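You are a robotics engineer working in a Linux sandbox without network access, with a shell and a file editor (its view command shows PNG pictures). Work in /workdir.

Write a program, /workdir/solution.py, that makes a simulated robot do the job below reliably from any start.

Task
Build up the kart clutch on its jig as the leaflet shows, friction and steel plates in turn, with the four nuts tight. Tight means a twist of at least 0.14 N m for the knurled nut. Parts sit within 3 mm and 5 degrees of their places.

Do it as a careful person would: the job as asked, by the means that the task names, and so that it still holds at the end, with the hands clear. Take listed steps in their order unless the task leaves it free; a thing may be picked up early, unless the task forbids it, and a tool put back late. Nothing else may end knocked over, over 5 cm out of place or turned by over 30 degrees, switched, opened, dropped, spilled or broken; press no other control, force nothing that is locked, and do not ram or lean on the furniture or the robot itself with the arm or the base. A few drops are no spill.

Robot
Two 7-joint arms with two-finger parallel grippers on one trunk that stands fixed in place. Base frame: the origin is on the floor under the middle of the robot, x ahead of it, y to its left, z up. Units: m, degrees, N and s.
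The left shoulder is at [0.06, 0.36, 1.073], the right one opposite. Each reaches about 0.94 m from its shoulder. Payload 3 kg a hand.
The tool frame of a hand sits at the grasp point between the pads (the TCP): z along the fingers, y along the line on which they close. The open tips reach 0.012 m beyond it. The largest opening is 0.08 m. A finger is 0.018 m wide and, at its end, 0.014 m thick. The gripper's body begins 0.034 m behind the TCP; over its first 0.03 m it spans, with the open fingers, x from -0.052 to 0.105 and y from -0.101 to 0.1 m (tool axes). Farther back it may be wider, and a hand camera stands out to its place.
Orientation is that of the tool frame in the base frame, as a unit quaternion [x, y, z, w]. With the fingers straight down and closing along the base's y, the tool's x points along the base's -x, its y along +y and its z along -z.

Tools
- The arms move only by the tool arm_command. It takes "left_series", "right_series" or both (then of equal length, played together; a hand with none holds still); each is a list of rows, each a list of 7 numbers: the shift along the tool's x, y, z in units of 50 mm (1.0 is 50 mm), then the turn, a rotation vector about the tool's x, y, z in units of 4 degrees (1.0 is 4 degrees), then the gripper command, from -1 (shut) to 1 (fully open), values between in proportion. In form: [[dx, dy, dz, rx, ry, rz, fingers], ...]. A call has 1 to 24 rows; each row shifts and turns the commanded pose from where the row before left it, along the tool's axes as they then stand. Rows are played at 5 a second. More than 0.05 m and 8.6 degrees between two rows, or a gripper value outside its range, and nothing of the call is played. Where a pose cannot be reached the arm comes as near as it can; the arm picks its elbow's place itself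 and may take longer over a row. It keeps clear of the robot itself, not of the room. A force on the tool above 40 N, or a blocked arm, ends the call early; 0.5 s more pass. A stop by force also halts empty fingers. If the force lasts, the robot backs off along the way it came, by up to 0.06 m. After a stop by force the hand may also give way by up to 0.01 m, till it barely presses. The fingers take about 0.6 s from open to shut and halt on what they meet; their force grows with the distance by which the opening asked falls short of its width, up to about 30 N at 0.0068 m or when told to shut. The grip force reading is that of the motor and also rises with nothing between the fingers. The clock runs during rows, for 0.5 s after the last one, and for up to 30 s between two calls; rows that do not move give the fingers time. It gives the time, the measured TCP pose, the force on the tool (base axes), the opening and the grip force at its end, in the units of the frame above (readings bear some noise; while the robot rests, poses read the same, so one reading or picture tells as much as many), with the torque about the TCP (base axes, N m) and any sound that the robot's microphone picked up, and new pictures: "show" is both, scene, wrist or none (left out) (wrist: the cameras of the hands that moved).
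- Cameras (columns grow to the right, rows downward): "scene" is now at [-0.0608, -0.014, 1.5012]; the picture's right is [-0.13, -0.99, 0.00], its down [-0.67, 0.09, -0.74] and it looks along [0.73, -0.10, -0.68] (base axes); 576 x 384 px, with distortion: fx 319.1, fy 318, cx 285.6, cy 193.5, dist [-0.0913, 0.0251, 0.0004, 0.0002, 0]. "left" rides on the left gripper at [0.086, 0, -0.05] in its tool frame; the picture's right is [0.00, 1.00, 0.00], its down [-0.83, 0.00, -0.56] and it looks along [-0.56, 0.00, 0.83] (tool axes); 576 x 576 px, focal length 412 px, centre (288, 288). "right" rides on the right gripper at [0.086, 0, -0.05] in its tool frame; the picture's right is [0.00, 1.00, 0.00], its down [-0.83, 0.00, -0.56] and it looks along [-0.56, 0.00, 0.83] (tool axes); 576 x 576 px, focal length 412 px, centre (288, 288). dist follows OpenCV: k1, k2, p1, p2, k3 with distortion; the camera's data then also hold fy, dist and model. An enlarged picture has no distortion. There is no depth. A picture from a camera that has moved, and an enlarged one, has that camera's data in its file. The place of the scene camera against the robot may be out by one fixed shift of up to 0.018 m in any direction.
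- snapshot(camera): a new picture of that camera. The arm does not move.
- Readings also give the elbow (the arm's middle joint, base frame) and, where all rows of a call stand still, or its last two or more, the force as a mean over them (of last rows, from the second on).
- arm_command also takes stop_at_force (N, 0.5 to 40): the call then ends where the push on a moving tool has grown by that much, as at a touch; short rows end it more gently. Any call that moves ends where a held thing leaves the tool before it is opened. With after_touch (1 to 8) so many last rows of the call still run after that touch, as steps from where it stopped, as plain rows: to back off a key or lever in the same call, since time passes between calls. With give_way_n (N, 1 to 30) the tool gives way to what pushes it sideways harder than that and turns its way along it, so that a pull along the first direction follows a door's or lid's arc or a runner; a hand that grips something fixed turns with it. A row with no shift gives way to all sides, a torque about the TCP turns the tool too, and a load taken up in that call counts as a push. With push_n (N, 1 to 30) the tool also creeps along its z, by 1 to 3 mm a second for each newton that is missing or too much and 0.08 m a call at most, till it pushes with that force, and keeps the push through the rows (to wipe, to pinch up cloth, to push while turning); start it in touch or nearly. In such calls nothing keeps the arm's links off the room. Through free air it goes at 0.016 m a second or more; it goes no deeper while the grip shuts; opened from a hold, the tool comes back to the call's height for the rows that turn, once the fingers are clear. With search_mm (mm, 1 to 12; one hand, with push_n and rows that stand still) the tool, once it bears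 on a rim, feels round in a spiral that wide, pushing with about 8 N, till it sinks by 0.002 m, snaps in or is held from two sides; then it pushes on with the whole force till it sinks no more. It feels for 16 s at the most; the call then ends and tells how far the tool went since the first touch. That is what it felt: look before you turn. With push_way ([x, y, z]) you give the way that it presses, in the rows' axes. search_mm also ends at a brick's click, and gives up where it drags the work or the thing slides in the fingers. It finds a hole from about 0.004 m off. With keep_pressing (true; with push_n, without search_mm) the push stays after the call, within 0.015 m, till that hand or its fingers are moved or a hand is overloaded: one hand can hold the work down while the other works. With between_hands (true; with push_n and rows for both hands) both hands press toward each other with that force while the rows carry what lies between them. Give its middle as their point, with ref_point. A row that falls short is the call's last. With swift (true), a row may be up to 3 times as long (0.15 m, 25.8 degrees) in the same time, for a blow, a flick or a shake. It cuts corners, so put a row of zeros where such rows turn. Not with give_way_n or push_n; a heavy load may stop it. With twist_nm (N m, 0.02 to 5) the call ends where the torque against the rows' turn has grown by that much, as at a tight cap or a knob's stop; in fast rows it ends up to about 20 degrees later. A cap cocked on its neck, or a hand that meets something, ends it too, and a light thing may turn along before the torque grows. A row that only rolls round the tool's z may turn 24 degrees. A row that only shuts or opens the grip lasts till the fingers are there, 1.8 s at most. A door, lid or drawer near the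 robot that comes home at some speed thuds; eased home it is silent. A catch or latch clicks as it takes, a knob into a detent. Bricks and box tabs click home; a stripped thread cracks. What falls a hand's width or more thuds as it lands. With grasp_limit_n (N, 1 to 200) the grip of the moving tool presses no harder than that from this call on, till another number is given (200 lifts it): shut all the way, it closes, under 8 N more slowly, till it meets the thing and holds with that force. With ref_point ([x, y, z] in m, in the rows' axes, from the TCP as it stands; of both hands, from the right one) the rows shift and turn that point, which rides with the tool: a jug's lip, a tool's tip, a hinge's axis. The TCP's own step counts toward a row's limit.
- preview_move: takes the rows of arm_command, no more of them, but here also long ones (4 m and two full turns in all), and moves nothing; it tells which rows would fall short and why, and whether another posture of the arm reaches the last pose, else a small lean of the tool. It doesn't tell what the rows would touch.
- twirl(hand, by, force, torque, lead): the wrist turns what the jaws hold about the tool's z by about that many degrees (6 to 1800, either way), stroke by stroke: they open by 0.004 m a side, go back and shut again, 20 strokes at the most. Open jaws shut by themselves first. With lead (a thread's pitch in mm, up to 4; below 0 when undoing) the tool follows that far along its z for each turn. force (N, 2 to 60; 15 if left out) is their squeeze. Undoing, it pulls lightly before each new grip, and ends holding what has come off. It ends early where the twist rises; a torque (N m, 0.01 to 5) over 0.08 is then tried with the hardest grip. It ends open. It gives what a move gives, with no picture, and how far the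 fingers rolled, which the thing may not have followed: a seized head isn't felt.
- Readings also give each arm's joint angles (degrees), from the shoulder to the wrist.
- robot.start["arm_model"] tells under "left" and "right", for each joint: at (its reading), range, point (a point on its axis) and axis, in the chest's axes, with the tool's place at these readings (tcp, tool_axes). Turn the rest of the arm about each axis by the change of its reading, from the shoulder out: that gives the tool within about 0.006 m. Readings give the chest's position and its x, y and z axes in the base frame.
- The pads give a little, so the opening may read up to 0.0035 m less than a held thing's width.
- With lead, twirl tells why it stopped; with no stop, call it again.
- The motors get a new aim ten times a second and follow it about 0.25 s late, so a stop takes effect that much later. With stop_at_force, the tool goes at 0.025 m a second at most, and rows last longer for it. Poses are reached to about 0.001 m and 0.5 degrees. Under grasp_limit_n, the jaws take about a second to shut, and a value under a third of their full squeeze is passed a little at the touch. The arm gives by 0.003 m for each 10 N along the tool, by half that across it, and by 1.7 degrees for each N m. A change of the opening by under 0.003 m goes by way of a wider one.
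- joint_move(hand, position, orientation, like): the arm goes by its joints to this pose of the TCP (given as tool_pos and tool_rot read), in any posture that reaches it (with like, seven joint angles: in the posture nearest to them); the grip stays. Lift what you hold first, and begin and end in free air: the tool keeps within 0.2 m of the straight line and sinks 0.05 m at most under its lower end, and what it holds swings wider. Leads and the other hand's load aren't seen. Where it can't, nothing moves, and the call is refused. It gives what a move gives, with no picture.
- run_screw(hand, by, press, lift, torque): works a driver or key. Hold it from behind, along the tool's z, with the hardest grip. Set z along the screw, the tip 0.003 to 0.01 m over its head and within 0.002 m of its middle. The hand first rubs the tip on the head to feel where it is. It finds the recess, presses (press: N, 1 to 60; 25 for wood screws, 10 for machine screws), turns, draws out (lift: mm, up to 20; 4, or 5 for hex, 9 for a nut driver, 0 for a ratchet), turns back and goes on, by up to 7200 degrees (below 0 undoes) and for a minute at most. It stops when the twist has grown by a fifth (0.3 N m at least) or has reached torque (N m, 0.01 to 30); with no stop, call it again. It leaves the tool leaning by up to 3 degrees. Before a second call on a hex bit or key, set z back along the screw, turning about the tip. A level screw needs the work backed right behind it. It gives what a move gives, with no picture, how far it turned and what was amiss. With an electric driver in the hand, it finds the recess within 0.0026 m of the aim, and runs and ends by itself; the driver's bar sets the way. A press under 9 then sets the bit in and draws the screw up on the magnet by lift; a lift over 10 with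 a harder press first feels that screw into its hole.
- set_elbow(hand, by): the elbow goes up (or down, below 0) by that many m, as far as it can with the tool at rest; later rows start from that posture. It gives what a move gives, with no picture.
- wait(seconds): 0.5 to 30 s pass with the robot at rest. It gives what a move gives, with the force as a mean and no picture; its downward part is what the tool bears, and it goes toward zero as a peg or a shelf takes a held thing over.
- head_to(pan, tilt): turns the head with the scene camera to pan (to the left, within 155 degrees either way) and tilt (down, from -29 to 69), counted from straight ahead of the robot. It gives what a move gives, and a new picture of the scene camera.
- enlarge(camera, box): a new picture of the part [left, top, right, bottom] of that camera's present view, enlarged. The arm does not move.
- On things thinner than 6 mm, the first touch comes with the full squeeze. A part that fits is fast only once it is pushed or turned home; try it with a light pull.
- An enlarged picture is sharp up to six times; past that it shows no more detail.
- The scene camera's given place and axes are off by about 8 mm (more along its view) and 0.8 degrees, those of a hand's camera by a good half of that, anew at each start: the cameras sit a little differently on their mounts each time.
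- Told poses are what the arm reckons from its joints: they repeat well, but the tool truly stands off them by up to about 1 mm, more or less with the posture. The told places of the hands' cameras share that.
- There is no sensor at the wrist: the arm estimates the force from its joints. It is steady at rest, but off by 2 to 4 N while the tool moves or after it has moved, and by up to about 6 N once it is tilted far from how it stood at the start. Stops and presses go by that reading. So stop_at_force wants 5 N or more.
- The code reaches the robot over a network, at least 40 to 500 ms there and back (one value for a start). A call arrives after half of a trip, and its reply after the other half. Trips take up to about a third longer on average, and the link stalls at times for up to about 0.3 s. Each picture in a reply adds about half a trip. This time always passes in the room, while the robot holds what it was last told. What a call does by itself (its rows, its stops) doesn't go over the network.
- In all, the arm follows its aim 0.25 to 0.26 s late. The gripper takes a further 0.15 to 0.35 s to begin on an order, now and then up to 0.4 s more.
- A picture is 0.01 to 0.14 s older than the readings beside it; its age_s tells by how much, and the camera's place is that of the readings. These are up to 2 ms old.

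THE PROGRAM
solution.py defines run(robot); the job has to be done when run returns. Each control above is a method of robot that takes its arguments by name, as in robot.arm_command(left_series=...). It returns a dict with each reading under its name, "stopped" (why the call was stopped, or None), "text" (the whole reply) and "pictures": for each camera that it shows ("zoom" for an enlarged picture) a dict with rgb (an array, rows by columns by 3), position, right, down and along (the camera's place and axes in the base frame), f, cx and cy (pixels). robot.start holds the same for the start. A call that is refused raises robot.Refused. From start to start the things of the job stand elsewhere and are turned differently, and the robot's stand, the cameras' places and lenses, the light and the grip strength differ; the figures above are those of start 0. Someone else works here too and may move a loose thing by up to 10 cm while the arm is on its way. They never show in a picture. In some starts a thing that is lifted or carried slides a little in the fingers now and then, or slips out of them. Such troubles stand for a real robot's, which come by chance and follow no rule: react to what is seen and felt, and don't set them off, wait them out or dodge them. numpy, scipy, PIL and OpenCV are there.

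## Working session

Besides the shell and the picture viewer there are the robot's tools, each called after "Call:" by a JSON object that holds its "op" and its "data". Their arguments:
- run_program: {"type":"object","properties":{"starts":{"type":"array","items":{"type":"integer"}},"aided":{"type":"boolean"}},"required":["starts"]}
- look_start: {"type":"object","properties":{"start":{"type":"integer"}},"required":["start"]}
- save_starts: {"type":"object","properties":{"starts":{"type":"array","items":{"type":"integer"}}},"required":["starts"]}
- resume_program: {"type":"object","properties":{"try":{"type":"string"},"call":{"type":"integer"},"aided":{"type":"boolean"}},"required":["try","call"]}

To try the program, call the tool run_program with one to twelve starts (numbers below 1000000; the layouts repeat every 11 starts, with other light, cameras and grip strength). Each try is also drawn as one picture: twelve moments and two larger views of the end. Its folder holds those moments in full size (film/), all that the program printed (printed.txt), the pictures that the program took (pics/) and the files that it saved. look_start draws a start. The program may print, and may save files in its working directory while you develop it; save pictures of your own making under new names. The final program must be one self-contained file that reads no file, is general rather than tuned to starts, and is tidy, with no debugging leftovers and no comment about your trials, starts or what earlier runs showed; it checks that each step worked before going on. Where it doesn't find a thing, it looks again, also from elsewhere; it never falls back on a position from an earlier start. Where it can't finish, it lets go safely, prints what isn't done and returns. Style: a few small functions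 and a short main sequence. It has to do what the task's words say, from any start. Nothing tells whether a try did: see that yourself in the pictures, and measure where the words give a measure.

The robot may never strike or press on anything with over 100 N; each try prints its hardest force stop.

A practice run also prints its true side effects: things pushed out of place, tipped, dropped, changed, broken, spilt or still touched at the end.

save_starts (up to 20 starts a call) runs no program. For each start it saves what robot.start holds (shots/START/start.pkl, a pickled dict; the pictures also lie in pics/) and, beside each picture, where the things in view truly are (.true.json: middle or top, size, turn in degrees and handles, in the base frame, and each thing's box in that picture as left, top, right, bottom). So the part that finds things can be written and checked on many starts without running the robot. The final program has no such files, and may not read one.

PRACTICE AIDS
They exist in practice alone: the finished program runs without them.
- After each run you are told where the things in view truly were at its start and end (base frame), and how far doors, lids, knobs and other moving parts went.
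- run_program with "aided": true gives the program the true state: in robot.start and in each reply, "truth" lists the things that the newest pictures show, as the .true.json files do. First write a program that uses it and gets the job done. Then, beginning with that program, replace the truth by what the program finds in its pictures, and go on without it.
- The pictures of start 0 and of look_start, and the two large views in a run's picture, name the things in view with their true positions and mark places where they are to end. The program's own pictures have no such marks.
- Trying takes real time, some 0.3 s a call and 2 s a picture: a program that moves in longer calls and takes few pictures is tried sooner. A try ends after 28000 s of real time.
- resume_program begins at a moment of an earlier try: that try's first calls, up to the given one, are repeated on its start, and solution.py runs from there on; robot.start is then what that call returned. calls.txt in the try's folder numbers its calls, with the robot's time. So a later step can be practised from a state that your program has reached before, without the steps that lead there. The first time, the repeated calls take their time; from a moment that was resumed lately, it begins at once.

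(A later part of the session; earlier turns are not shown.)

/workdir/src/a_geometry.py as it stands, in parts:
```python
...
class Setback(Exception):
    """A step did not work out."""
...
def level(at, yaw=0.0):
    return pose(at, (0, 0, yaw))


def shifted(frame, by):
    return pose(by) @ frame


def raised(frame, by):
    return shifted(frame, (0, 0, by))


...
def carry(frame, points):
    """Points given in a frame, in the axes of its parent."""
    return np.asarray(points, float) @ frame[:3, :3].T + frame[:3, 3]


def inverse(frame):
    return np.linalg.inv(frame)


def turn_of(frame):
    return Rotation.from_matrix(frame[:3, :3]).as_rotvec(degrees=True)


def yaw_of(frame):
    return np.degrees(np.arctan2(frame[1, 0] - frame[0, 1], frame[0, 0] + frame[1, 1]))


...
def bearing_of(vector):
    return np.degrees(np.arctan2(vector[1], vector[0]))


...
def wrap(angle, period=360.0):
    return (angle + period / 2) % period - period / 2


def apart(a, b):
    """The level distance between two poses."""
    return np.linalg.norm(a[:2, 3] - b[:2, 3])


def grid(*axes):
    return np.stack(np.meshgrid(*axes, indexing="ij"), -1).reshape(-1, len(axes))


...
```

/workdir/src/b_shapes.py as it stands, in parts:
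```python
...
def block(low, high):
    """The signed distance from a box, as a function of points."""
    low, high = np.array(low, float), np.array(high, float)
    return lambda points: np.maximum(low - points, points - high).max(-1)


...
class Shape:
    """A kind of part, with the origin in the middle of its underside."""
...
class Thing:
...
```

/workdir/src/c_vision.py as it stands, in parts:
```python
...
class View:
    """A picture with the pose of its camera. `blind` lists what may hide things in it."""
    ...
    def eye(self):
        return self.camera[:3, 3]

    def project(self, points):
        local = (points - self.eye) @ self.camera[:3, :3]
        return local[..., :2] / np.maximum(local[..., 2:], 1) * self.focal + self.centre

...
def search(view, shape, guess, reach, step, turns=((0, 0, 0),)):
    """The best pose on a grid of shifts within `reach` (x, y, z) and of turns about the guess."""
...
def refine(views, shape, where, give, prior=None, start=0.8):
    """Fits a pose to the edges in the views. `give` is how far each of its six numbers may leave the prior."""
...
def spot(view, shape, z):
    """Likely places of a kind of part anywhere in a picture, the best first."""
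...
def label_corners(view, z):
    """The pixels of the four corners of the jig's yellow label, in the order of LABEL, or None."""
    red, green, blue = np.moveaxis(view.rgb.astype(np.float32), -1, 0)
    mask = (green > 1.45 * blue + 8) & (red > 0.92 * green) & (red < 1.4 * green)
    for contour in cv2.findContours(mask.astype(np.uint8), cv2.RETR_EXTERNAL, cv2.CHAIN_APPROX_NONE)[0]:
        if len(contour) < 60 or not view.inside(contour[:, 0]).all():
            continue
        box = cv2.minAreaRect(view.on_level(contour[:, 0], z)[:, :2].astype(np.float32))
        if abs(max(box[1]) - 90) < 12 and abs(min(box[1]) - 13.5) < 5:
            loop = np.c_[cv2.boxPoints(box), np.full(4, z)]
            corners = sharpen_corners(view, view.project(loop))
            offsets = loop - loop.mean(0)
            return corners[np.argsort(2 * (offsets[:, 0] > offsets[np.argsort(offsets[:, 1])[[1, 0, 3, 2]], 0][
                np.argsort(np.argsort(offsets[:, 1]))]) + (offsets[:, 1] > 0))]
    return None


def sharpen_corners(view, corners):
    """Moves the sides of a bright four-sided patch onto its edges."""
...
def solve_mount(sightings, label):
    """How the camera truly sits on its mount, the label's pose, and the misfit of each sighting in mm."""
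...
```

View /workdir/tmp/s0.png

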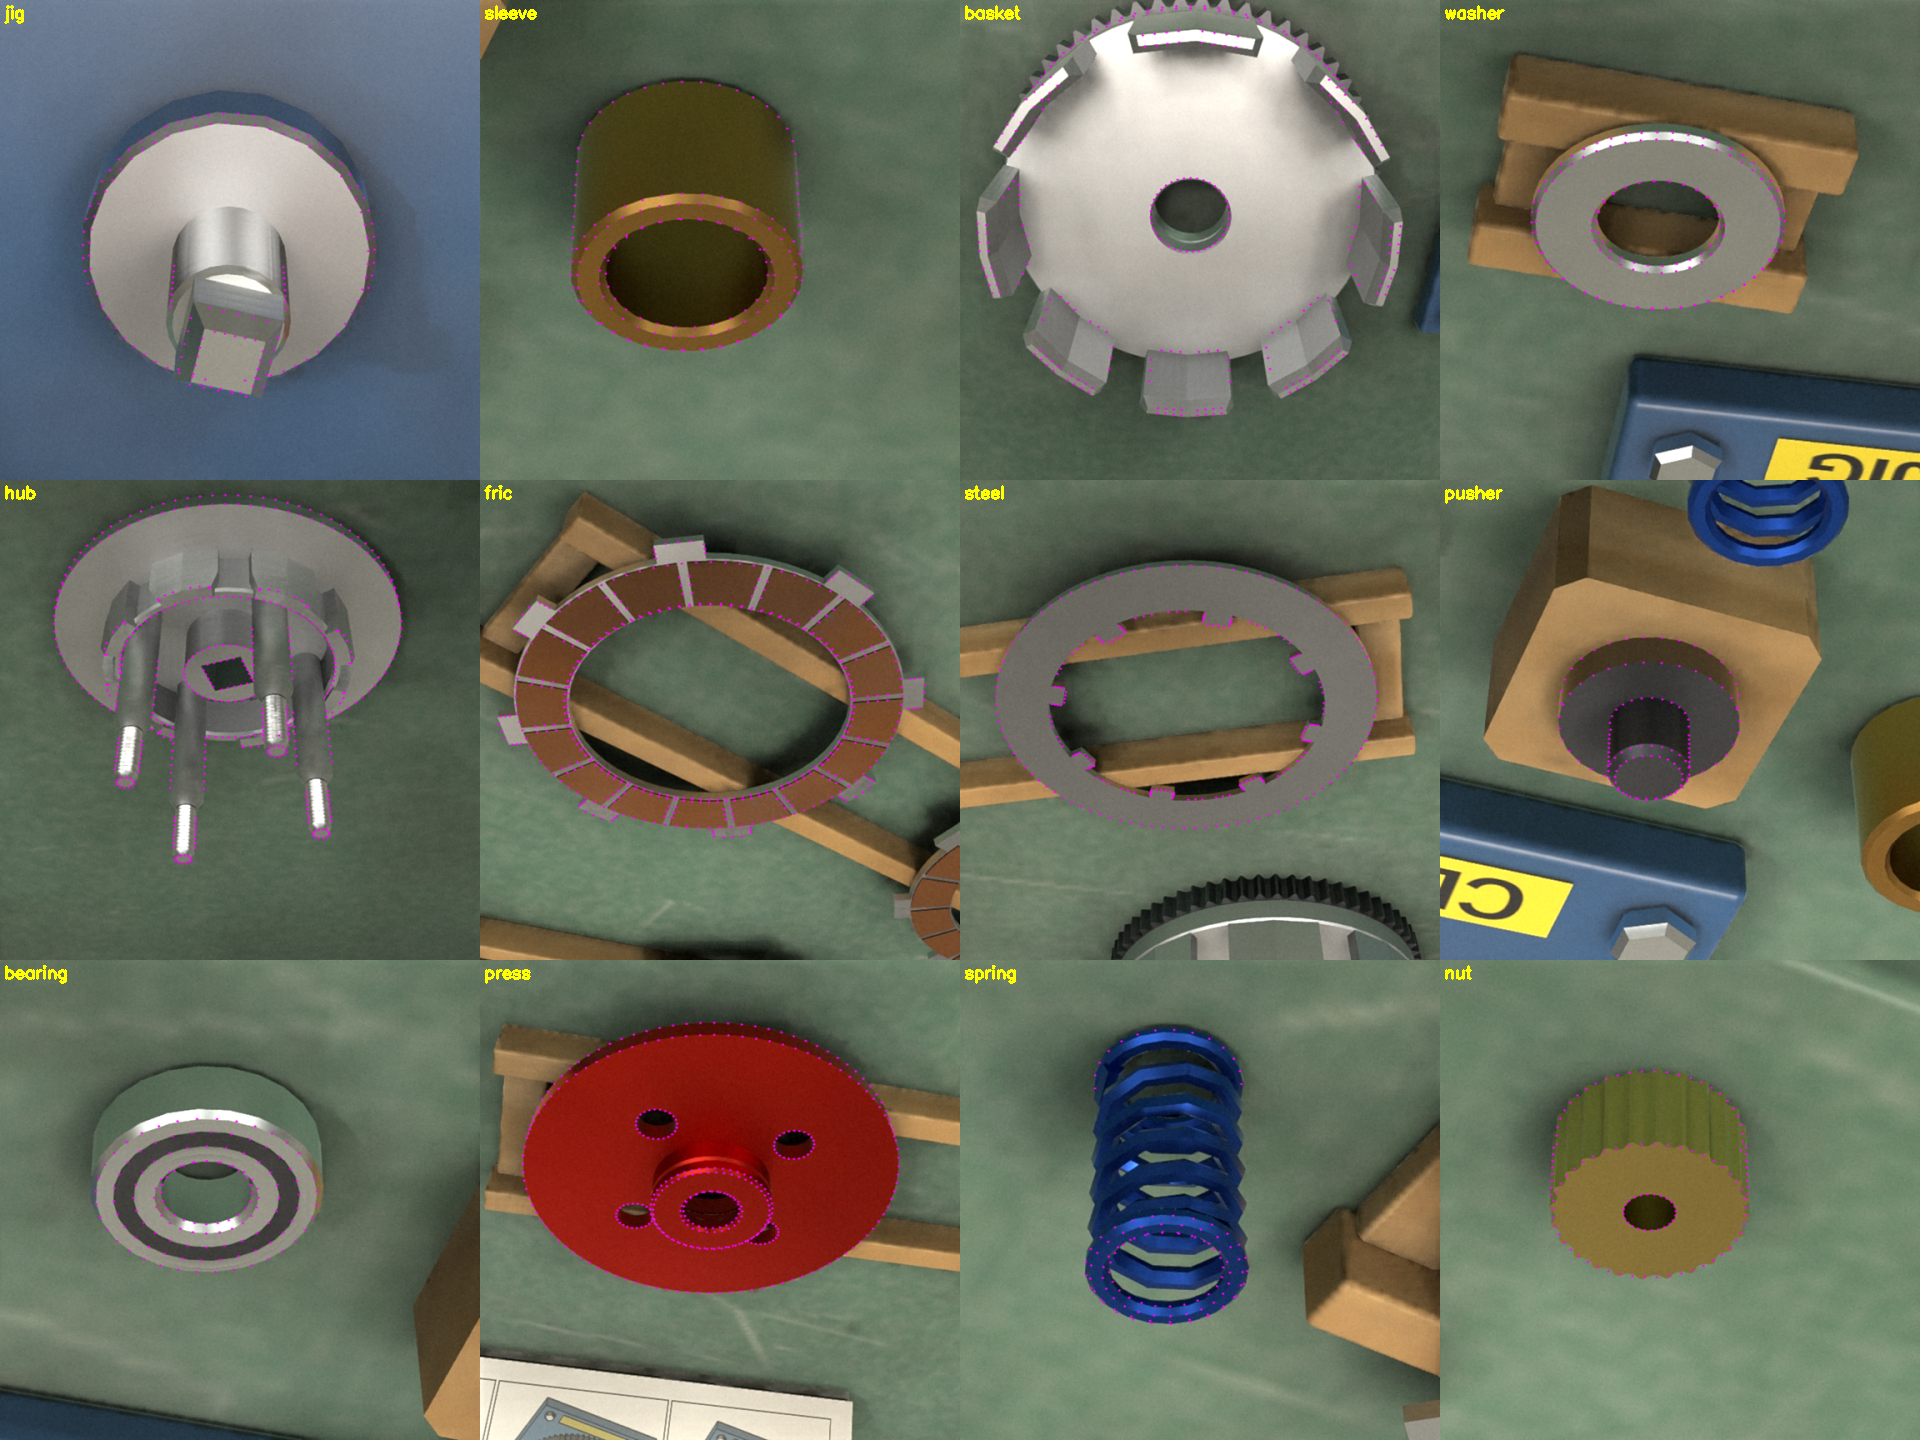

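```bash
cd /workdir && python3 - <<'E'
s=open('src/c_vision.py').read()
a=s.index("            corners = sharpen_corners(view, view.project(loop))"); b=s.index("    return None\n\n\ndef sharpen")
s=s[:a]+'''            long = max(np.diff(loop[:3], axis=0), key=np.linalg.norm)
            axes = level(loop.mean(0), wrap(bearing_of(long) - 90, 180))
            order = np.argsort((carry(inverse(axes), loop)[:, :2] > 0) @ (2, 1))
            return sharpen_corners(view, view.project(loop))[order], axes
'''+s[b:]
s=s.replace('''"""The pixels of the four corners of the jig's yellow label, in the order of LABEL, or None."""''','''"""The corner pixels of the jig's yellow label, in the order of LABEL, and its rough pose; or None."""''')
open('src/c_vision.py','w').write(s)
E
cat > src/d_arm.py <<'E'
# ---------------------------------------------------------------- the arms

DOWN = pose(turn=(0, 180, 0))
TIP = 12.0            # how far the fingertips reach beyond the TCP
FINGER = 14.0         # the thickness of a fingertip
STRETCH = 712.0       # the longest distance from shoulder to wrist that is asked of an arm


def tool_pose(at, yaw, lean=0.0):
    """Fingers down at `at`, with the camera looking along `yaw` and the fingers leaning that way."""
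    return level(at, yaw) @ pose(turn=(0, -lean, 0)) @ DOWN


def hand_boxes(gap):
    """Fingers, body, camera and housing as boxes in the tool frame."""
    boxes = [((-21, -101, -64), (21, 101, -34)), ((-31, -101, -100), (31, 101, -64)),
             ((-53, -18, -75), (-25, 18, -34)), ((70, -16, -75), (105, 16, -36))]
    for side in (-1, 1):
        for half_width, inner, outer, back, front in ((9, 0, FINGER, -7, TIP), (10, 7, 20, -20, -7), (11, 7, 27, -34, -20)):
            near, far = sorted(side * (gap / 2 + np.array([inner, outer])))
            boxes.append(((-half_width, near, back), (half_width, far, front)))
    return boxes


def hand_points(gap):
    return np.vstack([grid(*(np.linspace(a, b, 2 + int((b - a) / 8)) for a, b in zip(low[:2], high[:2])), [high[2]])
                      for low, high in hand_boxes(gap)])


class Arm:
    def __init__(self, robot, side):
        self.robot, self.side, self.reply = robot, side, robot.start
        self.sign = 1 if side == "left" else -1
        shoulder = robot.start["arm_model"][side]["point"][0]
        self.shoulder = 1000 * (np.array(shoulder) + robot.start["chest position"])
        self.camera = inverse(self.pose) @ View(robot.start["pictures"][side]).told
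        self.mount = np.eye(4)
        self.asked_gap = 80.0

    def reading(self, name):
        return np.array(self.reply[f"{self.side}_{name}"], float)

    @property
    def pose(self):
        return pose(1000 * self.reading("tool_pos"), Rotation.from_quat(self.reading("tool_rot")).as_rotvec(degrees=True))

    @property
    def gap(self):
        return 1000 * float(self.reading("grip_width"))

    @property
    def force(self):
        return self.reading("wrist_force")

    def azimuth(self, point):
        return bearing_of(point - self.shoulder)

    def wrist_turn(self, tool):
        """The tool's yaw, counted from the middle of the range of the last joint."""
        return wrap(yaw_of(tool @ DOWN) - self.azimuth(tool[:3, 3]) + 47 * self.sign)

    def slack(self, tool):
        """How much further the arm could stretch at this pose."""
        offset = carry(tool, (0, 0, -207)) - self.shoulder
        along = offset @ tool[:3, 2]
        return STRETCH - np.hypot(along, np.sqrt(offset @ offset - along ** 2) - 88)

    def reaches(self, tool):
        return self.slack(tool) >= 0 and abs(self.wrist_turn(tool)) < 150

    def path(self, goal, speed):
        """Poses from here to the goal, one for each row, with the wrist turning the way that it can."""
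        ends = []
        for tool in (self.pose, goal):
            yaw = self.wrist_turn(tool) + self.azimuth(tool[:3, 3]) - 47 * self.sign
            ends.append(np.r_[tool[:3, 3], turn_of(tool @ DOWN @ level((0, 0, 0), -yaw))[:2], yaw])
        change = ends[1] - ends[0]
        rows = max(np.linalg.norm(change[:3]) / (speed / 5), np.linalg.norm(change[3:]) / min(7.8, speed / 12))
        steps = [0.4, 0.8] + [1.0] * int(np.ceil(rows - 2.4)) + [0.8, 0.4] if rows > 2 else [1.0] * int(rows + 1)
        stages = ends[0] + np.outer(np.r_[0, np.cumsum(steps)] / sum(steps), change)
        return [pose(s[:3], (*s[3:5], 0)) @ level((0, 0, 0), s[5]) @ DOWN for s in stages]

    def play(self, steps, **options):
        """Plays steps, each a pose in the frame of the one before. Returns why it stopped, or None."""
        fingers = float(np.clip(self.asked_gap / 40 - 1, -1, 1))
        rows = [[*(step[:3, 3] / 50).tolist(), *(turn_of(step) / 4).tolist(), fingers] for step in steps]
        for first in range(0, len(rows), 24):
            self.reply = self.robot.arm_command(**{f"{self.side}_series": rows[first:first + 24]}, **options)
            if self.reply["stopped"]:
                return self.reply["stopped"]
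        return None

    def move(self, goal, speed=230.0, settle=0, **options):
        """Goes straight to the goal at `speed` mm/s. Returns why it stopped, or None."""
        poses = self.path(goal, speed)
        return self.play([inverse(a) @ b for a, b in zip(poses, poses[1:])] + [np.eye(4)] * settle, **options)

    def set_gap(self, gap, **options):
        self.asked_gap = gap
        self.play([np.eye(4)], **options)

    def look(self, at=None, size=0.0, blind=()):
        """A picture of the hand's camera: the whole view, or one enlarged to `size` mm round a point."""
        fingers = Shape("fingers", 0, 0, [], [block(*box) for box in hand_boxes(self.gap)[4:]])
        if at is None:
            picture = self.robot.snapshot(camera=self.side)["pictures"][self.side]
        else:
            whole = self.robot.start["pictures"][self.side]
            local = carry(inverse(self.pose @ self.camera @ self.mount), at)
            zoom, limit = whole["f"] / max(local[2], 30), len(whole["rgb"])
            half = int(np.clip(zoom * size / 2, limit / 12, limit / 2))
            u, v = np.clip(zoom * local[:2] + (whole["cx"], whole["cy"]), half, limit - half).astype(int).tolist()
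            picture = self.robot.enlarge(camera=self.side, box=[u - half, v - half, u + half, v + half])["pictures"]["zoom"]
        return View(picture, self.mount, [Thing(fingers, self.pose), *blind])

    def viewpoint(self, at, yaw, lean, distance, aside=0.0):
        """A pose in reach that shows a point from at least that distance, `aside` degrees over the picture's middle."""
        turn = tool_pose((0, 0, 0), self.azimuth(at) + yaw, lean)
        for extra in range(0, 400, 10):
            tool = shifted(turn, at - carry(turn @ self.camera @ pose(turn=(aside, 0, 0)), (0, 0, distance + extra)))
            if self.reaches(tool):
                return tool
        return None


E
cat > src/e_bench.py <<'E'
# ---------------------------------------------------------------- the bench

BENCH_HEIGHT = 740.0  # a first guess, until the label has been measured
LABEL_VIEWS = {"right": [(0, 15, 230, 0), (-80, 0, 200, 0), (-10, 0, 150, 12), (0, -10, 300, 15), (70, 0, 200, -8),
                         (150, -10, 220, 0)],
               "left": [(-50, 10, 300, -15), (0, 20, 240, 0), (0, 0, 300, -12), (50, 10, 300, -15)]}


class Bench:
    """The two arms and what is known of the things before them."""

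    def __init__(self, robot):
        self.left, self.right = Arm(robot, "left"), Arm(robot, "right")
        self.z, self.jig, self.label = BENCH_HEIGHT, None, None
        self.loose, self.built = [], []

    def park(self, arm):
        here = arm.pose
        arm.move(raised(here, max(0, self.z + 190 - here[2, 3])))
        arm.move(tool_pose((480, 480 * arm.sign, self.z + 300), 0))

    def find_label(self):
        for y in (-150, -400, 100):
            self.right.move(tool_pose((630, y, self.z + 260), 0))
            found = label_corners(self.right.look(), self.z + LABEL_ON_JIG[2])
            if found:
                return found[1]
        raise Setback("the jig was not found")

    def calibrate(self, arm):
        """Finds how the arm's camera sits on its mount, from views of the label."""
        at, sightings = self.label[:3, 3], []
        for extra in (0, 60):
            for yaw, lean, distance, aside in LABEL_VIEWS[arm.side]:
                tool = arm.viewpoint(at, yaw, lean, distance + extra, aside)
                if tool is not None:
                    arm.move(tool, settle=2)
                    view = arm.look(at, 125)
                    found = label_corners(view, at[2])
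                    sightings += [(view, found[0])] if found else []
            if len(sightings) >= len(LABEL_VIEWS[arm.side]) - 1:
                mount, label, misfit = solve_mount(sightings, self.label)
                note("calibration", arm.side, mount[:3, 3], turn_of(mount), label[:3, 3], yaw_of(label), misfit)
                if np.median(misfit) < 0.3:
                    arm.mount = mount
                    return label
        raise Setback(f"the {arm.side} camera could not be calibrated")

    def measure_jig(self):
        self.label = self.find_label()
        self.label = self.calibrate(self.right)
        guess, views = self.label @ pose(-LABEL_ON_JIG), []
        self.z = guess[2, 3]
        for yaw in (60, 0):
            self.right.move(tool_pose(carry(guess, (-10, 0, 110)), yaw), settle=2)
            views.append(self.right.look(carry(guess, (0, 0, 35)), 70))
        found = search(views[-1], JIG, guess, (4, 4, 0), 0.5)
        self.jig = refine(views, JIG, found, (9, 9, 0.3, 0, 0, 0.2))
        note("jig", self.jig.pose[:3, 3], yaw_of(self.jig.pose), self.jig.score, guess[:3, 3])
        if self.jig.score < 0.35:
            raise Setback("the jig's shaft was not found")

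    def survey(self, stations=((630, -300), (630, 0), (630, 300))):
        """Looks over the bench and lists the loose parts."""
        views = []
        for x, y in stations:
            self.right.move(tool_pose((x, self.jig.pose[1, 3] + y, self.z + 260), 0), settle=1)
            views.append(self.right.look())
        self.loose = take_stock(views, self.z, self.jig, self.built)
        for thing in self.loose:
            note("loose", thing.shape.name, thing.pose[:3, 3], yaw_of(thing.pose), thing.score)


def take_stock(views, z, jig, built):
    """The loose parts that show in the views, as many of each kind as are still to be built in."""
    left = {shape: count - sum(thing.shape is shape for thing in built) for shape, count in KIT.items()}
    seen = [thing for shape in KIT if left[shape] for view in views for thing in spot(view, shape, z + shape.stand)]
    stock = []
    for thing in sorted(seen, key=lambda thing: -thing.score - 0.15 * (thing.shape.radius > 50)):
        clash = any(apart(thing.pose, other.pose) < 0.8 * (thing.shape.radius + other.shape.radius) for other in stock)
        on_jig = np.abs(carry(inverse(jig.pose), thing.pose[:3, 3])[:2]).max() < 70
        if thing.score > 0.25 and left[thing.shape] and not clash and not on_jig:
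            stock.append(thing)
            left[thing.shape] -= 1
    return stock


E
cat > dev/head.py <<'E'
import pickle, time
np.set_printoptions(precision=2, suppress=True, linewidth=200)
def note(*a):
    print(*[round(float(x),2) if isinstance(x,(float,np.floating)) else x for x in a], flush=True)
E
cat > dev/mk.sh <<'E'
#!/bin/bash
# usage: mk.sh tail.py
cd /workdir; cat src/*.py dev/head.py "$@" > solution.py; python3 -m py_compile solution.py && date
E
chmod +x dev/mk.sh
cat > dev/t_survey.py <<'E'
def run(robot):
    b=Bench(robot)
    b.park(b.left); b.measure_jig(); t=time.time(); b.survey(); note('cpu',time.time()-t, b.right.reply['clock'])
    b.park(b.right); b.calibrate(b.left); note(b.left.reply['clock'])
E
dev/mk.sh dev/t_survey.py
```

```text
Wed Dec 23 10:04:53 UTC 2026
```

Call:
{"op": "run_program", "data": {"starts": [3,4]}}

```text
start 3: the program ran to its end; ended at 97 s after 34 calls; force stops 0; side effects: none; picture: runs/009_start3/film.png
truly, at the start (base frame, m): bronze sleeve middle [0.862, -0.079, 0.749], turned -98.0 degrees; clutch basket middle [0.856, -0.327, 0.763], turned -121.0 degrees; thrust washer middle [0.723, -0.244, 0.75], turned -79.0 degrees; clutch hub middle [0.86, -0.58, 0.77], turned -75.0 degrees; friction plate middle [0.679, 0.044, 0.754], turned -81.0 degrees; steel plate middle [0.647, -0.386, 0.753], turned -87.0 degrees; friction plate middle [0.653, 0.202, 0.754], turned -81.0 degrees; steel plate middle [0.655, -0.545, 0.753], turned -87.0 degrees; friction plate middle [0.82, 0.239, 0.754], turned -82.0 degrees; pusher middle [0.718, -0.107, 0.758], turned -86.0 degrees; release bearing middle [0.788, -0.074, 0.744], turned -59.0 degrees; pressure plate middle [0.843, 0.08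, 0.76], turned -82.0 degrees; clutch spring middle [0.717, -0.173, 0.754], turned -101.0 degrees; clutch spring middle [0.665, -0.127, 0.754], turned -75.0 degrees; clutch spring middle [0.655, -0.216, 0.754], turned -81.0 degrees; clutch spring middle [0.678, -0.168, 0.754], turned -109.0 degrees
truly, at the end (base frame, m): bronze sleeve middle [0.862, -0.079, 0.749], turned -98.0 degrees; clutch basket middle [0.856, -0.327, 0.763], turned -121.0 degrees; thrust washer middle [0.723, -0.244, 0.75], turned -79.0 degrees; clutch hub middle [0.86, -0.58, 0.77], turned -75.0 degrees; friction plate middle [0.679, 0.044, 0.754], turned -81.0 degrees; steel plate middle [0.647, -0.386, 0.753], turned -87.0 degrees; friction plate middle [0.653, 0.202, 0.754], turned -81.0 degrees; steel plate middle [0.655, -0.545, 0.753], turned -87.0 degrees; friction plate middle [0.82, 0.239, 0.754], turned -82.0 degrees; pusher middle [0.718, -0.107, 0.758], turned -86.0 degrees; release bearing middle [0.788, -0.074, 0.744], turned -59.0 degrees; pressure plate middle [0.843, 0.08, 0.76], turned -82.0 degrees; clutch spring middle [0.717, -0.173, 0.754], turned -101.0 degrees; clutch spring middle [0.665, -0.127, 0.754], turned -75.0 degrees; clutch spring middle [0.655, -0.216, 0.754], turned -81.0 degrees; clutch spring middle [0.678, -0.168, 0.754], turned -109.0 degrees
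calibration right [ 2.58 -1.18  2.38] [-0.05 -0.45  0.16] [ 775.32 -169.71  749.5 ] -0.19 [0.05 0.17 0.06 0.05 0.09]
jig [ 834.17 -169.68  738.9 ] -0.19 0.63 [ 834.32 -169.91  739.  ]
loose steel plate [ 646.05 -384.75  751.  ] 2.67 0.72
loose steel plate [ 653.47 -544.08  751.  ] 2.65 0.7
loose clutch basket [ 854.23 -326.84  739.  ] 59.68 0.65
loose thrust washer [ 722.2  -244.29  748.  ] 0.0 0.78
loose pressure plate [842.11  80.96 751.  ] 7.68 0.62
loose friction plate [652.69 202.64 751.  ] 54.03 0.58
loose knurled nut [ 596.49 -214.18  739.  ] -0.0 0.73
loose knurled nut [ 598.76 -148.32  739.  ] 0.0 0.73
loose friction plate [677.89  44.79 751.  ] 54.05 0.56
loose clutch hub [ 858.75 -578.81  739.  ] 105.2 0.56
loose bronze sleeve [860.83 -78.99 739.  ] 0.0 0.71
loose knurled nut [609.86 -97.07 739.  ] -0.0 0.69
loose release bearing [786.22 -74.25 739.  ] -0.0 0.68
loose knurled nut [649.3  -77.73 739.  ] 0.0 0.65
loose friction plate [819.62 238.8  751.  ] 53.25 0.49
loose clutch spring [ 654.34 -214.58  739.  ] 0.0 0.61
loose clutch spring [ 664.27 -125.97  739.  ] 0.0 0.6
loose clutch spring [ 677.2  -166.87  739.  ] 0.0 0.6
loose clutch spring [ 716.26 -172.35  739.  ] 0.0 0.54
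loose pusher [1129.42  -54.29  747.  ] 0.0 0.54
cpu 74.04 45.9
calibration left [-3.23  0.84 -0.76] [ 0.45  0.06 -0.13] [ 775.33 -171.15  751.26] -0.1 [0.06 0.04 0.06 0.06]
96.4

start 4: the program ran to its end; ended at 87 s after 34 calls; force stops 0; side effects: none; picture: runs/009_start4/film.png
truly, at the start (base frame, m): bronze sleeve middle [0.727, -0.073, 0.749], turned -102.0 degrees; clutch basket middle [0.847, -0.317, 0.763], turned -107.0 degrees; thrust washer middle [0.72, -0.24, 0.75], turned -90.0 degrees; clutch hub middle [0.832, -0.515, 0.77], turned -59.0 degrees; friction plate middle [0.722, 0.057, 0.754], turned -81.0 degrees; steel plate middle [0.664, -0.374, 0.753], turned -87.0 degrees; friction plate middle [0.697, 0.215, 0.754], turned -81.0 degrees; steel plate middle [0.671, -0.534, 0.753], turned -87.0 degrees; friction plate middle [0.881, 0.205, 0.754], turned -91.0 degrees; pusher middle [0.735, -0.133, 0.758], turned -86.0 degrees; release bearing middle [0.713, -0.185, 0.744], turned -92.0 degrees; pressure plate middle [0.879, 0.045, 0.76], turned -91.0 degrees; clutch spring middle [0.677, -0.08, 0.754], turned -81.0 degrees; clutch spring middle [0.671, -0.152, 0.754], turned -67.0 degrees; clutch spring middle [0.651, -0.19, 0.754], turned -80.0 degrees; clutch spring middle [0.658, -0.253, 0.754], turned -82.0 degrees
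truly, at the end (base frame, m): clutch basket middle [0.847, -0.317, 0.763], turned -107.0 degrees; thrust washer middle [0.72, -0.24, 0.75], turned -90.0 degrees; clutch hub middle [0.832, -0.515, 0.77], turned -59.0 degrees; friction plate middle [0.722, 0.057, 0.754], turned -81.0 degrees; steel plate middle [0.664, -0.374, 0.753], turned -87.0 degrees; friction plate middle [0.697, 0.215, 0.754], turned -81.0 degrees; steel plate middle [0.671, -0.534, 0.753], turned -87.0 degrees; friction plate middle [0.881, 0.205, 0.754], turned -91.0 degrees; pusher middle [0.735, -0.133, 0.758], turned -86.0 degrees; release bearing middle [0.713, -0.185, 0.744], turned -92.0 degrees; pressure plate middle [0.879, 0.045, 0.76], turned -91.0 degrees; clutch spring middle [0.677, -0.08, 0.754], turned -81.0 degrees; clutch spring middle [0.671, -0.152, 0.754], turned -67.0 degrees; clutch spring middle [0.651, -0.19, 0.754], turned -80.0 degrees; clutch spring middle [0.658, -0.253, 0.754], turned -82.0 degrees; knurled nut middle [0.59, -0.048, 0.745], turned -98.0 degrees
calibration right [-2.31 -2.41  2.96] [ 0.29 -0.12 -0.64] [ 775.45 -170.14  750.32] -0.14 [0.1  0.16 0.08 0.09 0.09]
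jig [ 834.53 -170.21  739.72] -0.14 0.68 [ 834.45 -170.28  739.82]
loose steel plate [ 670.08 -533.64  751.82] 2.49 0.74
loose steel plate [ 663.03 -373.92  751.82] 2.5 0.71
loose clutch basket [ 845.51 -317.54  739.82] 27.03 0.71
loose pressure plate [877.41  44.77 751.82] -0.29 0.69
loose knurled nut [ 599.66 -275.63  739.82] 0.0 0.82
loose knurled nut [588.95 -47.62 739.82] 0.0 0.79
loose friction plate [720.21  57.17 751.82] 53.78 0.63
loose knurled nut [ 596.16 -179.17  739.82] 0.0 0.77
loose clutch spring [ 656.46 -252.84  739.82] 0.0 0.74
loose clutch hub [ 830.46 -514.78  739.82] 119.31 0.59
loose friction plate [696.12 215.22 751.82] 53.72 0.58
loose bronze sleeve [724.76 -72.87 739.82] 0.0 0.73
loose clutch spring [674.85 -79.22 739.82] -0.0 0.72
loose thrust washer [ 719.36 -239.96  748.82] -0.0 0.7
loose knurled nut [ 610.23 -125.27  739.82] 0.0 0.7
loose clutch spring [ 650.21 -190.15  739.82] -0.0 0.68
loose release bearing [ 711.39 -185.32  739.82] 0.0 0.68
loose friction plate [879.83 204.63 751.82] -0.66 0.52
loose clutch spring [ 670.29 -151.94  739.82] -0.0 0.65
loose pusher [ 733.99 -133.13  747.82] 0.0 0.59
cpu 74.16 39.2
calibration left [-2.99 -1.04  8.08] [0.08 0.25 0.06] [ 774.99 -170.28  749.48] 0.07 [0.07 0.03 0.06 0.04]
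86.7
```

```bash
cd /workdir; ls runs
```

```text
002_start1
003_start0
004_start0
005_start0
006_start0
007_start0
008_start0
009_start3
009_start4
```

```bash
cd /workdir && ls . src dev runs && cat src/a_geometry.py src/b_shapes.py
```

```text
.:
__pycache__
dev
pics
runs
shots
solution.py
src
start0
tmp

dev:
base0.py
head.py
lib.py
meas.py
mk.sh
show.py
t_survey.py

runs:
002_start1
003_start0
004_start0
005_start0
006_start0
007_start0
008_start0
009_start3
009_start4

src:
a_geometry.py
b_shapes.py
c_vision.py
d_arm.py
e_bench.py
"""Builds up the kart clutch on its jig, part by part, in the order of the leaflet.

The hand cameras are first calibrated on the jig's label. Each part is then found by fitting a
model of its edges to the pictures: on the bench, in the fingers and at last in its seat.
Lengths are in mm and angles in degrees. Poses are 4 x 4 matrices in the robot's base frame.
"""
import itertools
from dataclasses import dataclass, field

import cv2
import numpy as np
from scipy.optimize import least_squares
from scipy.spatial.transform import Rotation


class Setback(Exception):
    """A step did not work out."""


# ---------------------------------------------------------------- geometry

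def pose(at=(0, 0, 0), turn=(0, 0, 0)):
    """The pose at a point, turned by a rotation vector."""
    matrix = np.eye(4)
    matrix[:3, :3] = Rotation.from_rotvec(np.array(turn, float), degrees=True).as_matrix()
    matrix[:3, 3] = at
    return matrix


def level(at, yaw=0.0):
    return pose(at, (0, 0, yaw))


def shifted(frame, by):
    return pose(by) @ frame


def raised(frame, by):
    return shifted(frame, (0, 0, by))


def nudged(frame, change):
    """A pose shifted by change[:3] and turned about its own origin by change[3:], in base axes."""
    return pose(frame[:3, 3] + change[:3], change[3:]) @ shifted(frame, -frame[:3, 3])


def carry(frame, points):
    """Points given in a frame, in the axes of its parent."""
    return np.asarray(points, float) @ frame[:3, :3].T + frame[:3, 3]


def inverse(frame):
    return np.linalg.inv(frame)


def turn_of(frame):
    return Rotation.from_matrix(frame[:3, :3]).as_rotvec(degrees=True)


def yaw_of(frame):
    return np.degrees(np.arctan2(frame[1, 0] - frame[0, 1], frame[0, 0] + frame[1, 1]))


def tilt_of(frame):
    return np.degrees(np.arccos(np.clip(frame[2, 2], -1, 1)))


def bearing_of(vector):
    return np.degrees(np.arctan2(vector[1], vector[0]))


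def heading(angle):
    return np.array([np.cos(np.radians(angle)), np.sin(np.radians(angle)), 0.0])


def wrap(angle, period=360.0):
    return (angle + period / 2) % period - period / 2


def apart(a, b):
    """The level distance between two poses."""
    return np.linalg.norm(a[:2, 3] - b[:2, 3])


def grid(*axes):
    return np.stack(np.meshgrid(*axes, indexing="ij"), -1).reshape(-1, len(axes))


def span(half, step):
    count = int(np.ceil(half / step - 1e-9))
    return np.arange(-count, count + 1) * step


# ---------------------------------------------------------------- the parts

def ring(radius, z, at=(0, 0), count=None):
    """Points of a level circle, each with its tangent."""
    angle = np.linspace(0, 2 * np.pi, count or int(np.clip(3 * radius, 24, 96)), endpoint=False)
    cos, sin, zero = np.cos(angle), np.sin(angle), 0 * angle
    return np.stack([at[0] + radius * cos, at[1] + radius * sin, z + zero, -sin, cos, zero], 1)


def outline(corners, count=3):
    """Points along the straight lines from corner to corner, each with its tangent."""
    corners, share = np.array(corners, float), (np.arange(count)[:, None] + 1) / (count + 1)
    return np.vstack([np.hstack([a + share * (b - a), np.tile((b - a) / np.linalg.norm(b - a), (count, 1))])
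                      for a, b in zip(corners, corners[1:])])


def around(edges, count, first=0.0):
    """Edges repeated at equal angles round the z axis."""
    turns = [level((0, 0, 0), first + 360 * k / count) for k in range(count)]
    return np.vstack([np.hstack([carry(turn, edges[:, :3]), carry(turn, edges[:, 3:])]) for turn in turns])


def tube(inner, outer, bottom, top, at=(0, 0)):
    """The signed distance from an upright tube, as a function of points."""
    def distance(points):
        radius = np.hypot(points[..., 0] - at[0], points[..., 1] - at[1])
        across = np.maximum(radius - outer, inner - radius if inner else -np.inf)
        return np.maximum(across, np.maximum(bottom - points[..., 2], points[..., 2] - top))
    return distance


def block(low, high):
    """The signed distance from a box, as a function of points."""
    low, high = np.array(low, float), np.array(high, float)
    return lambda points: np.maximum(low - points, points - high).max(-1)


@dataclass(eq=False)
class Shape:
    """A kind of part, with the origin in the middle of its underside."""
    name: str
    radius: float
    height: float
    edges: list
    solids: list
    rods: list = field(default_factory=list)  # upright cylinders whose sides show: x, y, radius, bottom, top
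    period: float = 0.0                       # the turn after which it looks the same; 0 if round
    stand: float = 0.0                        # how far over the bench it is laid out
    colour: str = "grey"
    face: tuple = (0, 0)                      # radius and height of a circle that shows this colour

    def distance(self, points):
        return np.min([solid(points) for solid in self.solids], 0)


@dataclass(eq=False)
class Thing:
    shape: Shape
    pose: np.ndarray
    score: float = 1.0

    def distance(self, points):
        return self.shape.distance(carry(inverse(self.pose), points))


def square(half, z, count=5):
    return around(outline([(half, -half, z), (half, half, z)], count), 4)


POSTS = [tuple(27.5 * heading(45 + 90 * k)[:2]) for k in range(4)]
LABEL = np.array([[-6.6, -45, 0], [-6.6, 45, 0], [6.6, -45, 0], [6.6, 45, 0]])
LABEL_ON_JIG = np.array([-59.0, 0, 10.5])

JIG = Shape("jig", 100, 53.5,
            [ring(20.7, 22), ring(21.7, 21), square(4.0, 53.4), square(5.8, 50.8)],
            [block((-70, -70, 0), (70, 70, 10)), tube(0, 21.5, 10, 22), tube(0, 7.8, 22, 43), tube(0, 4, 43, 53)],
            rods=[(0, 0, 8, 24, 41)], period=90)
SLEEVE = Shape("bronze sleeve", 12.5, 18,
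               [ring(9.4, 18), ring(11.75, 18), ring(8.7, 17.3), ring(12.45, 17.3), ring(12.45, 0.7)],
               [tube(8.9, 12.3, 0, 17.4)], rods=[(0, 0, 12.45, 2, 16)], colour="yellow", face=(10.6, 18))
BASKET = Shape("clutch basket", 63, 47,
               [ring(13.2, 15.3), ring(61.6, 15), ring(61.6, 9.5),
                around(outline([(59.2, -14.1, 47), (60.9, 0, 47), (59.2, 14.1, 47)], 4), 8, 22.5),
                around(outline([(56.8, -13.6, 47), (58.4, 0, 47), (56.8, 13.6, 47)], 4), 8, 22.5),
                around(outline([(54.7, -14.5, 42), (54.7, -14.5, 16), (56.6, 0, 15.3), (54.7, 14.5, 16),
                                (54.7, 14.5, 42)], 3), 8, 22.5)],
               [tube(13.3, 61.2, 0, 15), tube(57, 61, 15, 46.5)], period=45, face=(35, 15.3))
WASHER = Shape("thrust washer", 18, 3,
               [ring(9.4, 3), ring(17.3, 3), ring(8.7, 2.3), ring(17.95, 2.3)],
               [tube(8.9, 17.7, 0, 2.4)], stand=9, face=(13.4, 3))
HUB = Shape("clutch hub", 54, 60,
            [ring(54, 4), ring(54, 0), ring(13, 18), ring(32.2, 17.4), square(6.15, 18),
             around(outline([(35, -7.2, 18), (36.7, -7.6, 18), (37.7, 0, 18), (36.7, 7.6, 18), (35, 7.2, 18)], 2), 8)]
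            + [ring(2.2, 60, at, 12) for at in POSTS],
            [tube(0, 53.7, 0, 3.8), tube(32.4, 36.5, 0, 17.5), tube(8, 12.8, 0, 17.8)]
            + [tube(0, 4.8, 0, 43, at) for at in POSTS] + [tube(0, 2.8, 0, 59.5, at) for at in POSTS],
            rods=[(*at, 5, 20, 42) for at in POSTS] + [(*at, 3, 47, 58) for at in POSTS], period=90, face=(46, 4))
FRICTION = Shape("friction plate", 61, 3.4,
                 [ring(40.2, 2.8), ring(41, 3.2), ring(54.3, 3.2),
                  around(outline([(55, -6.1, 2.8), (60.5, -6.1, 2.8), (60.5, 6.1, 2.8), (55, 6.1, 2.8)]), 8),
                  around(outline([(42, -1.2, 3.2), (53, -1.2, 3.2)]), 16),
                  around(outline([(42, 1.2, 3.2), (53, 1.2, 3.2)]), 16)],
                 [tube(40.4, 54.6, 0, 2.7)], period=45, stand=12, colour="brown", face=(47.5, 3.2))
STEEL = Shape("steel plate", 54, 2.2,
              [ring(54, 2.2), around(outline([(38.3, -8.8, 2.2), (39.3, 0, 2.2), (38.3, 8.8, 2.2)]), 8),
               around(outline([(39, -3.6, 2.2), (35, -3.6, 2.2), (35, 3.6, 2.2), (39, 3.6, 2.2)], 4), 8, 22.5)],
              [tube(39.5, 53.8, 0, 2.1)], period=45, stand=12, face=(47, 2.2))
PUSHER = Shape("pusher", 11, 20,
               [ring(10.95, 12), ring(10.95, 8), ring(4.0, 20), ring(4.8, 19.2), ring(4.8, 12)],
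               [tube(0, 10.7, 8, 11.8), tube(0, 4.6, 0, 19.3)], rods=[(0, 0, 4.8, 13, 19)], stand=8, face=(8, 12))
BEARING = Shape("release bearing", 13, 8,
                [ring(5.8, 8), ring(8.1, 8), ring(10.3, 8), ring(12.3, 8), ring(5.05, 7.3)],
                [tube(5.3, 12.7, 0, 7.4)], face=(9.2, 8))
PRESSURE = Shape("pressure plate", 54, 16,
                 [ring(54, 5), ring(54, 0), ring(8.6, 16), ring(7.8, 15.2), ring(16.2, 16), ring(17, 15.2)]
                 + [ring(5.6, 5, at) for at in POSTS],
                 [tube(17, 53.7, 0, 4.8), tube(8, 16.8, 0, 15.3)], period=90, stand=12, colour="red", face=(44, 5))
SPRING = Shape("clutch spring", 8.5, 28,
               [ring(6.6, 28), ring(7.9, 28), ring(5.9, 27.3), ring(8.4, 27.3), ring(8.4, 0.8)],
               [tube(6.2, 8.2, 0, 27.3)], colour="blue", face=(7.2, 28))
NUT = Shape("knurled nut", 11, 11,
            [ring(2.9, 11), ring(10.65, 11, count=48), ring(10.65, 0, count=48)],
            [tube(3.1, 10.3, 0, 10.8)], rods=[(0, 0, 10.9, 1, 10)], colour="yellow", face=(6.8, 11))

KIT = {SLEEVE: 1, BASKET: 1, WASHER: 1, HUB: 1, FRICTION: 3, STEEL: 2, PUSHER: 1, BEARING: 1,
       PRESSURE: 1, SPRING: 4, NUT: 4}
```

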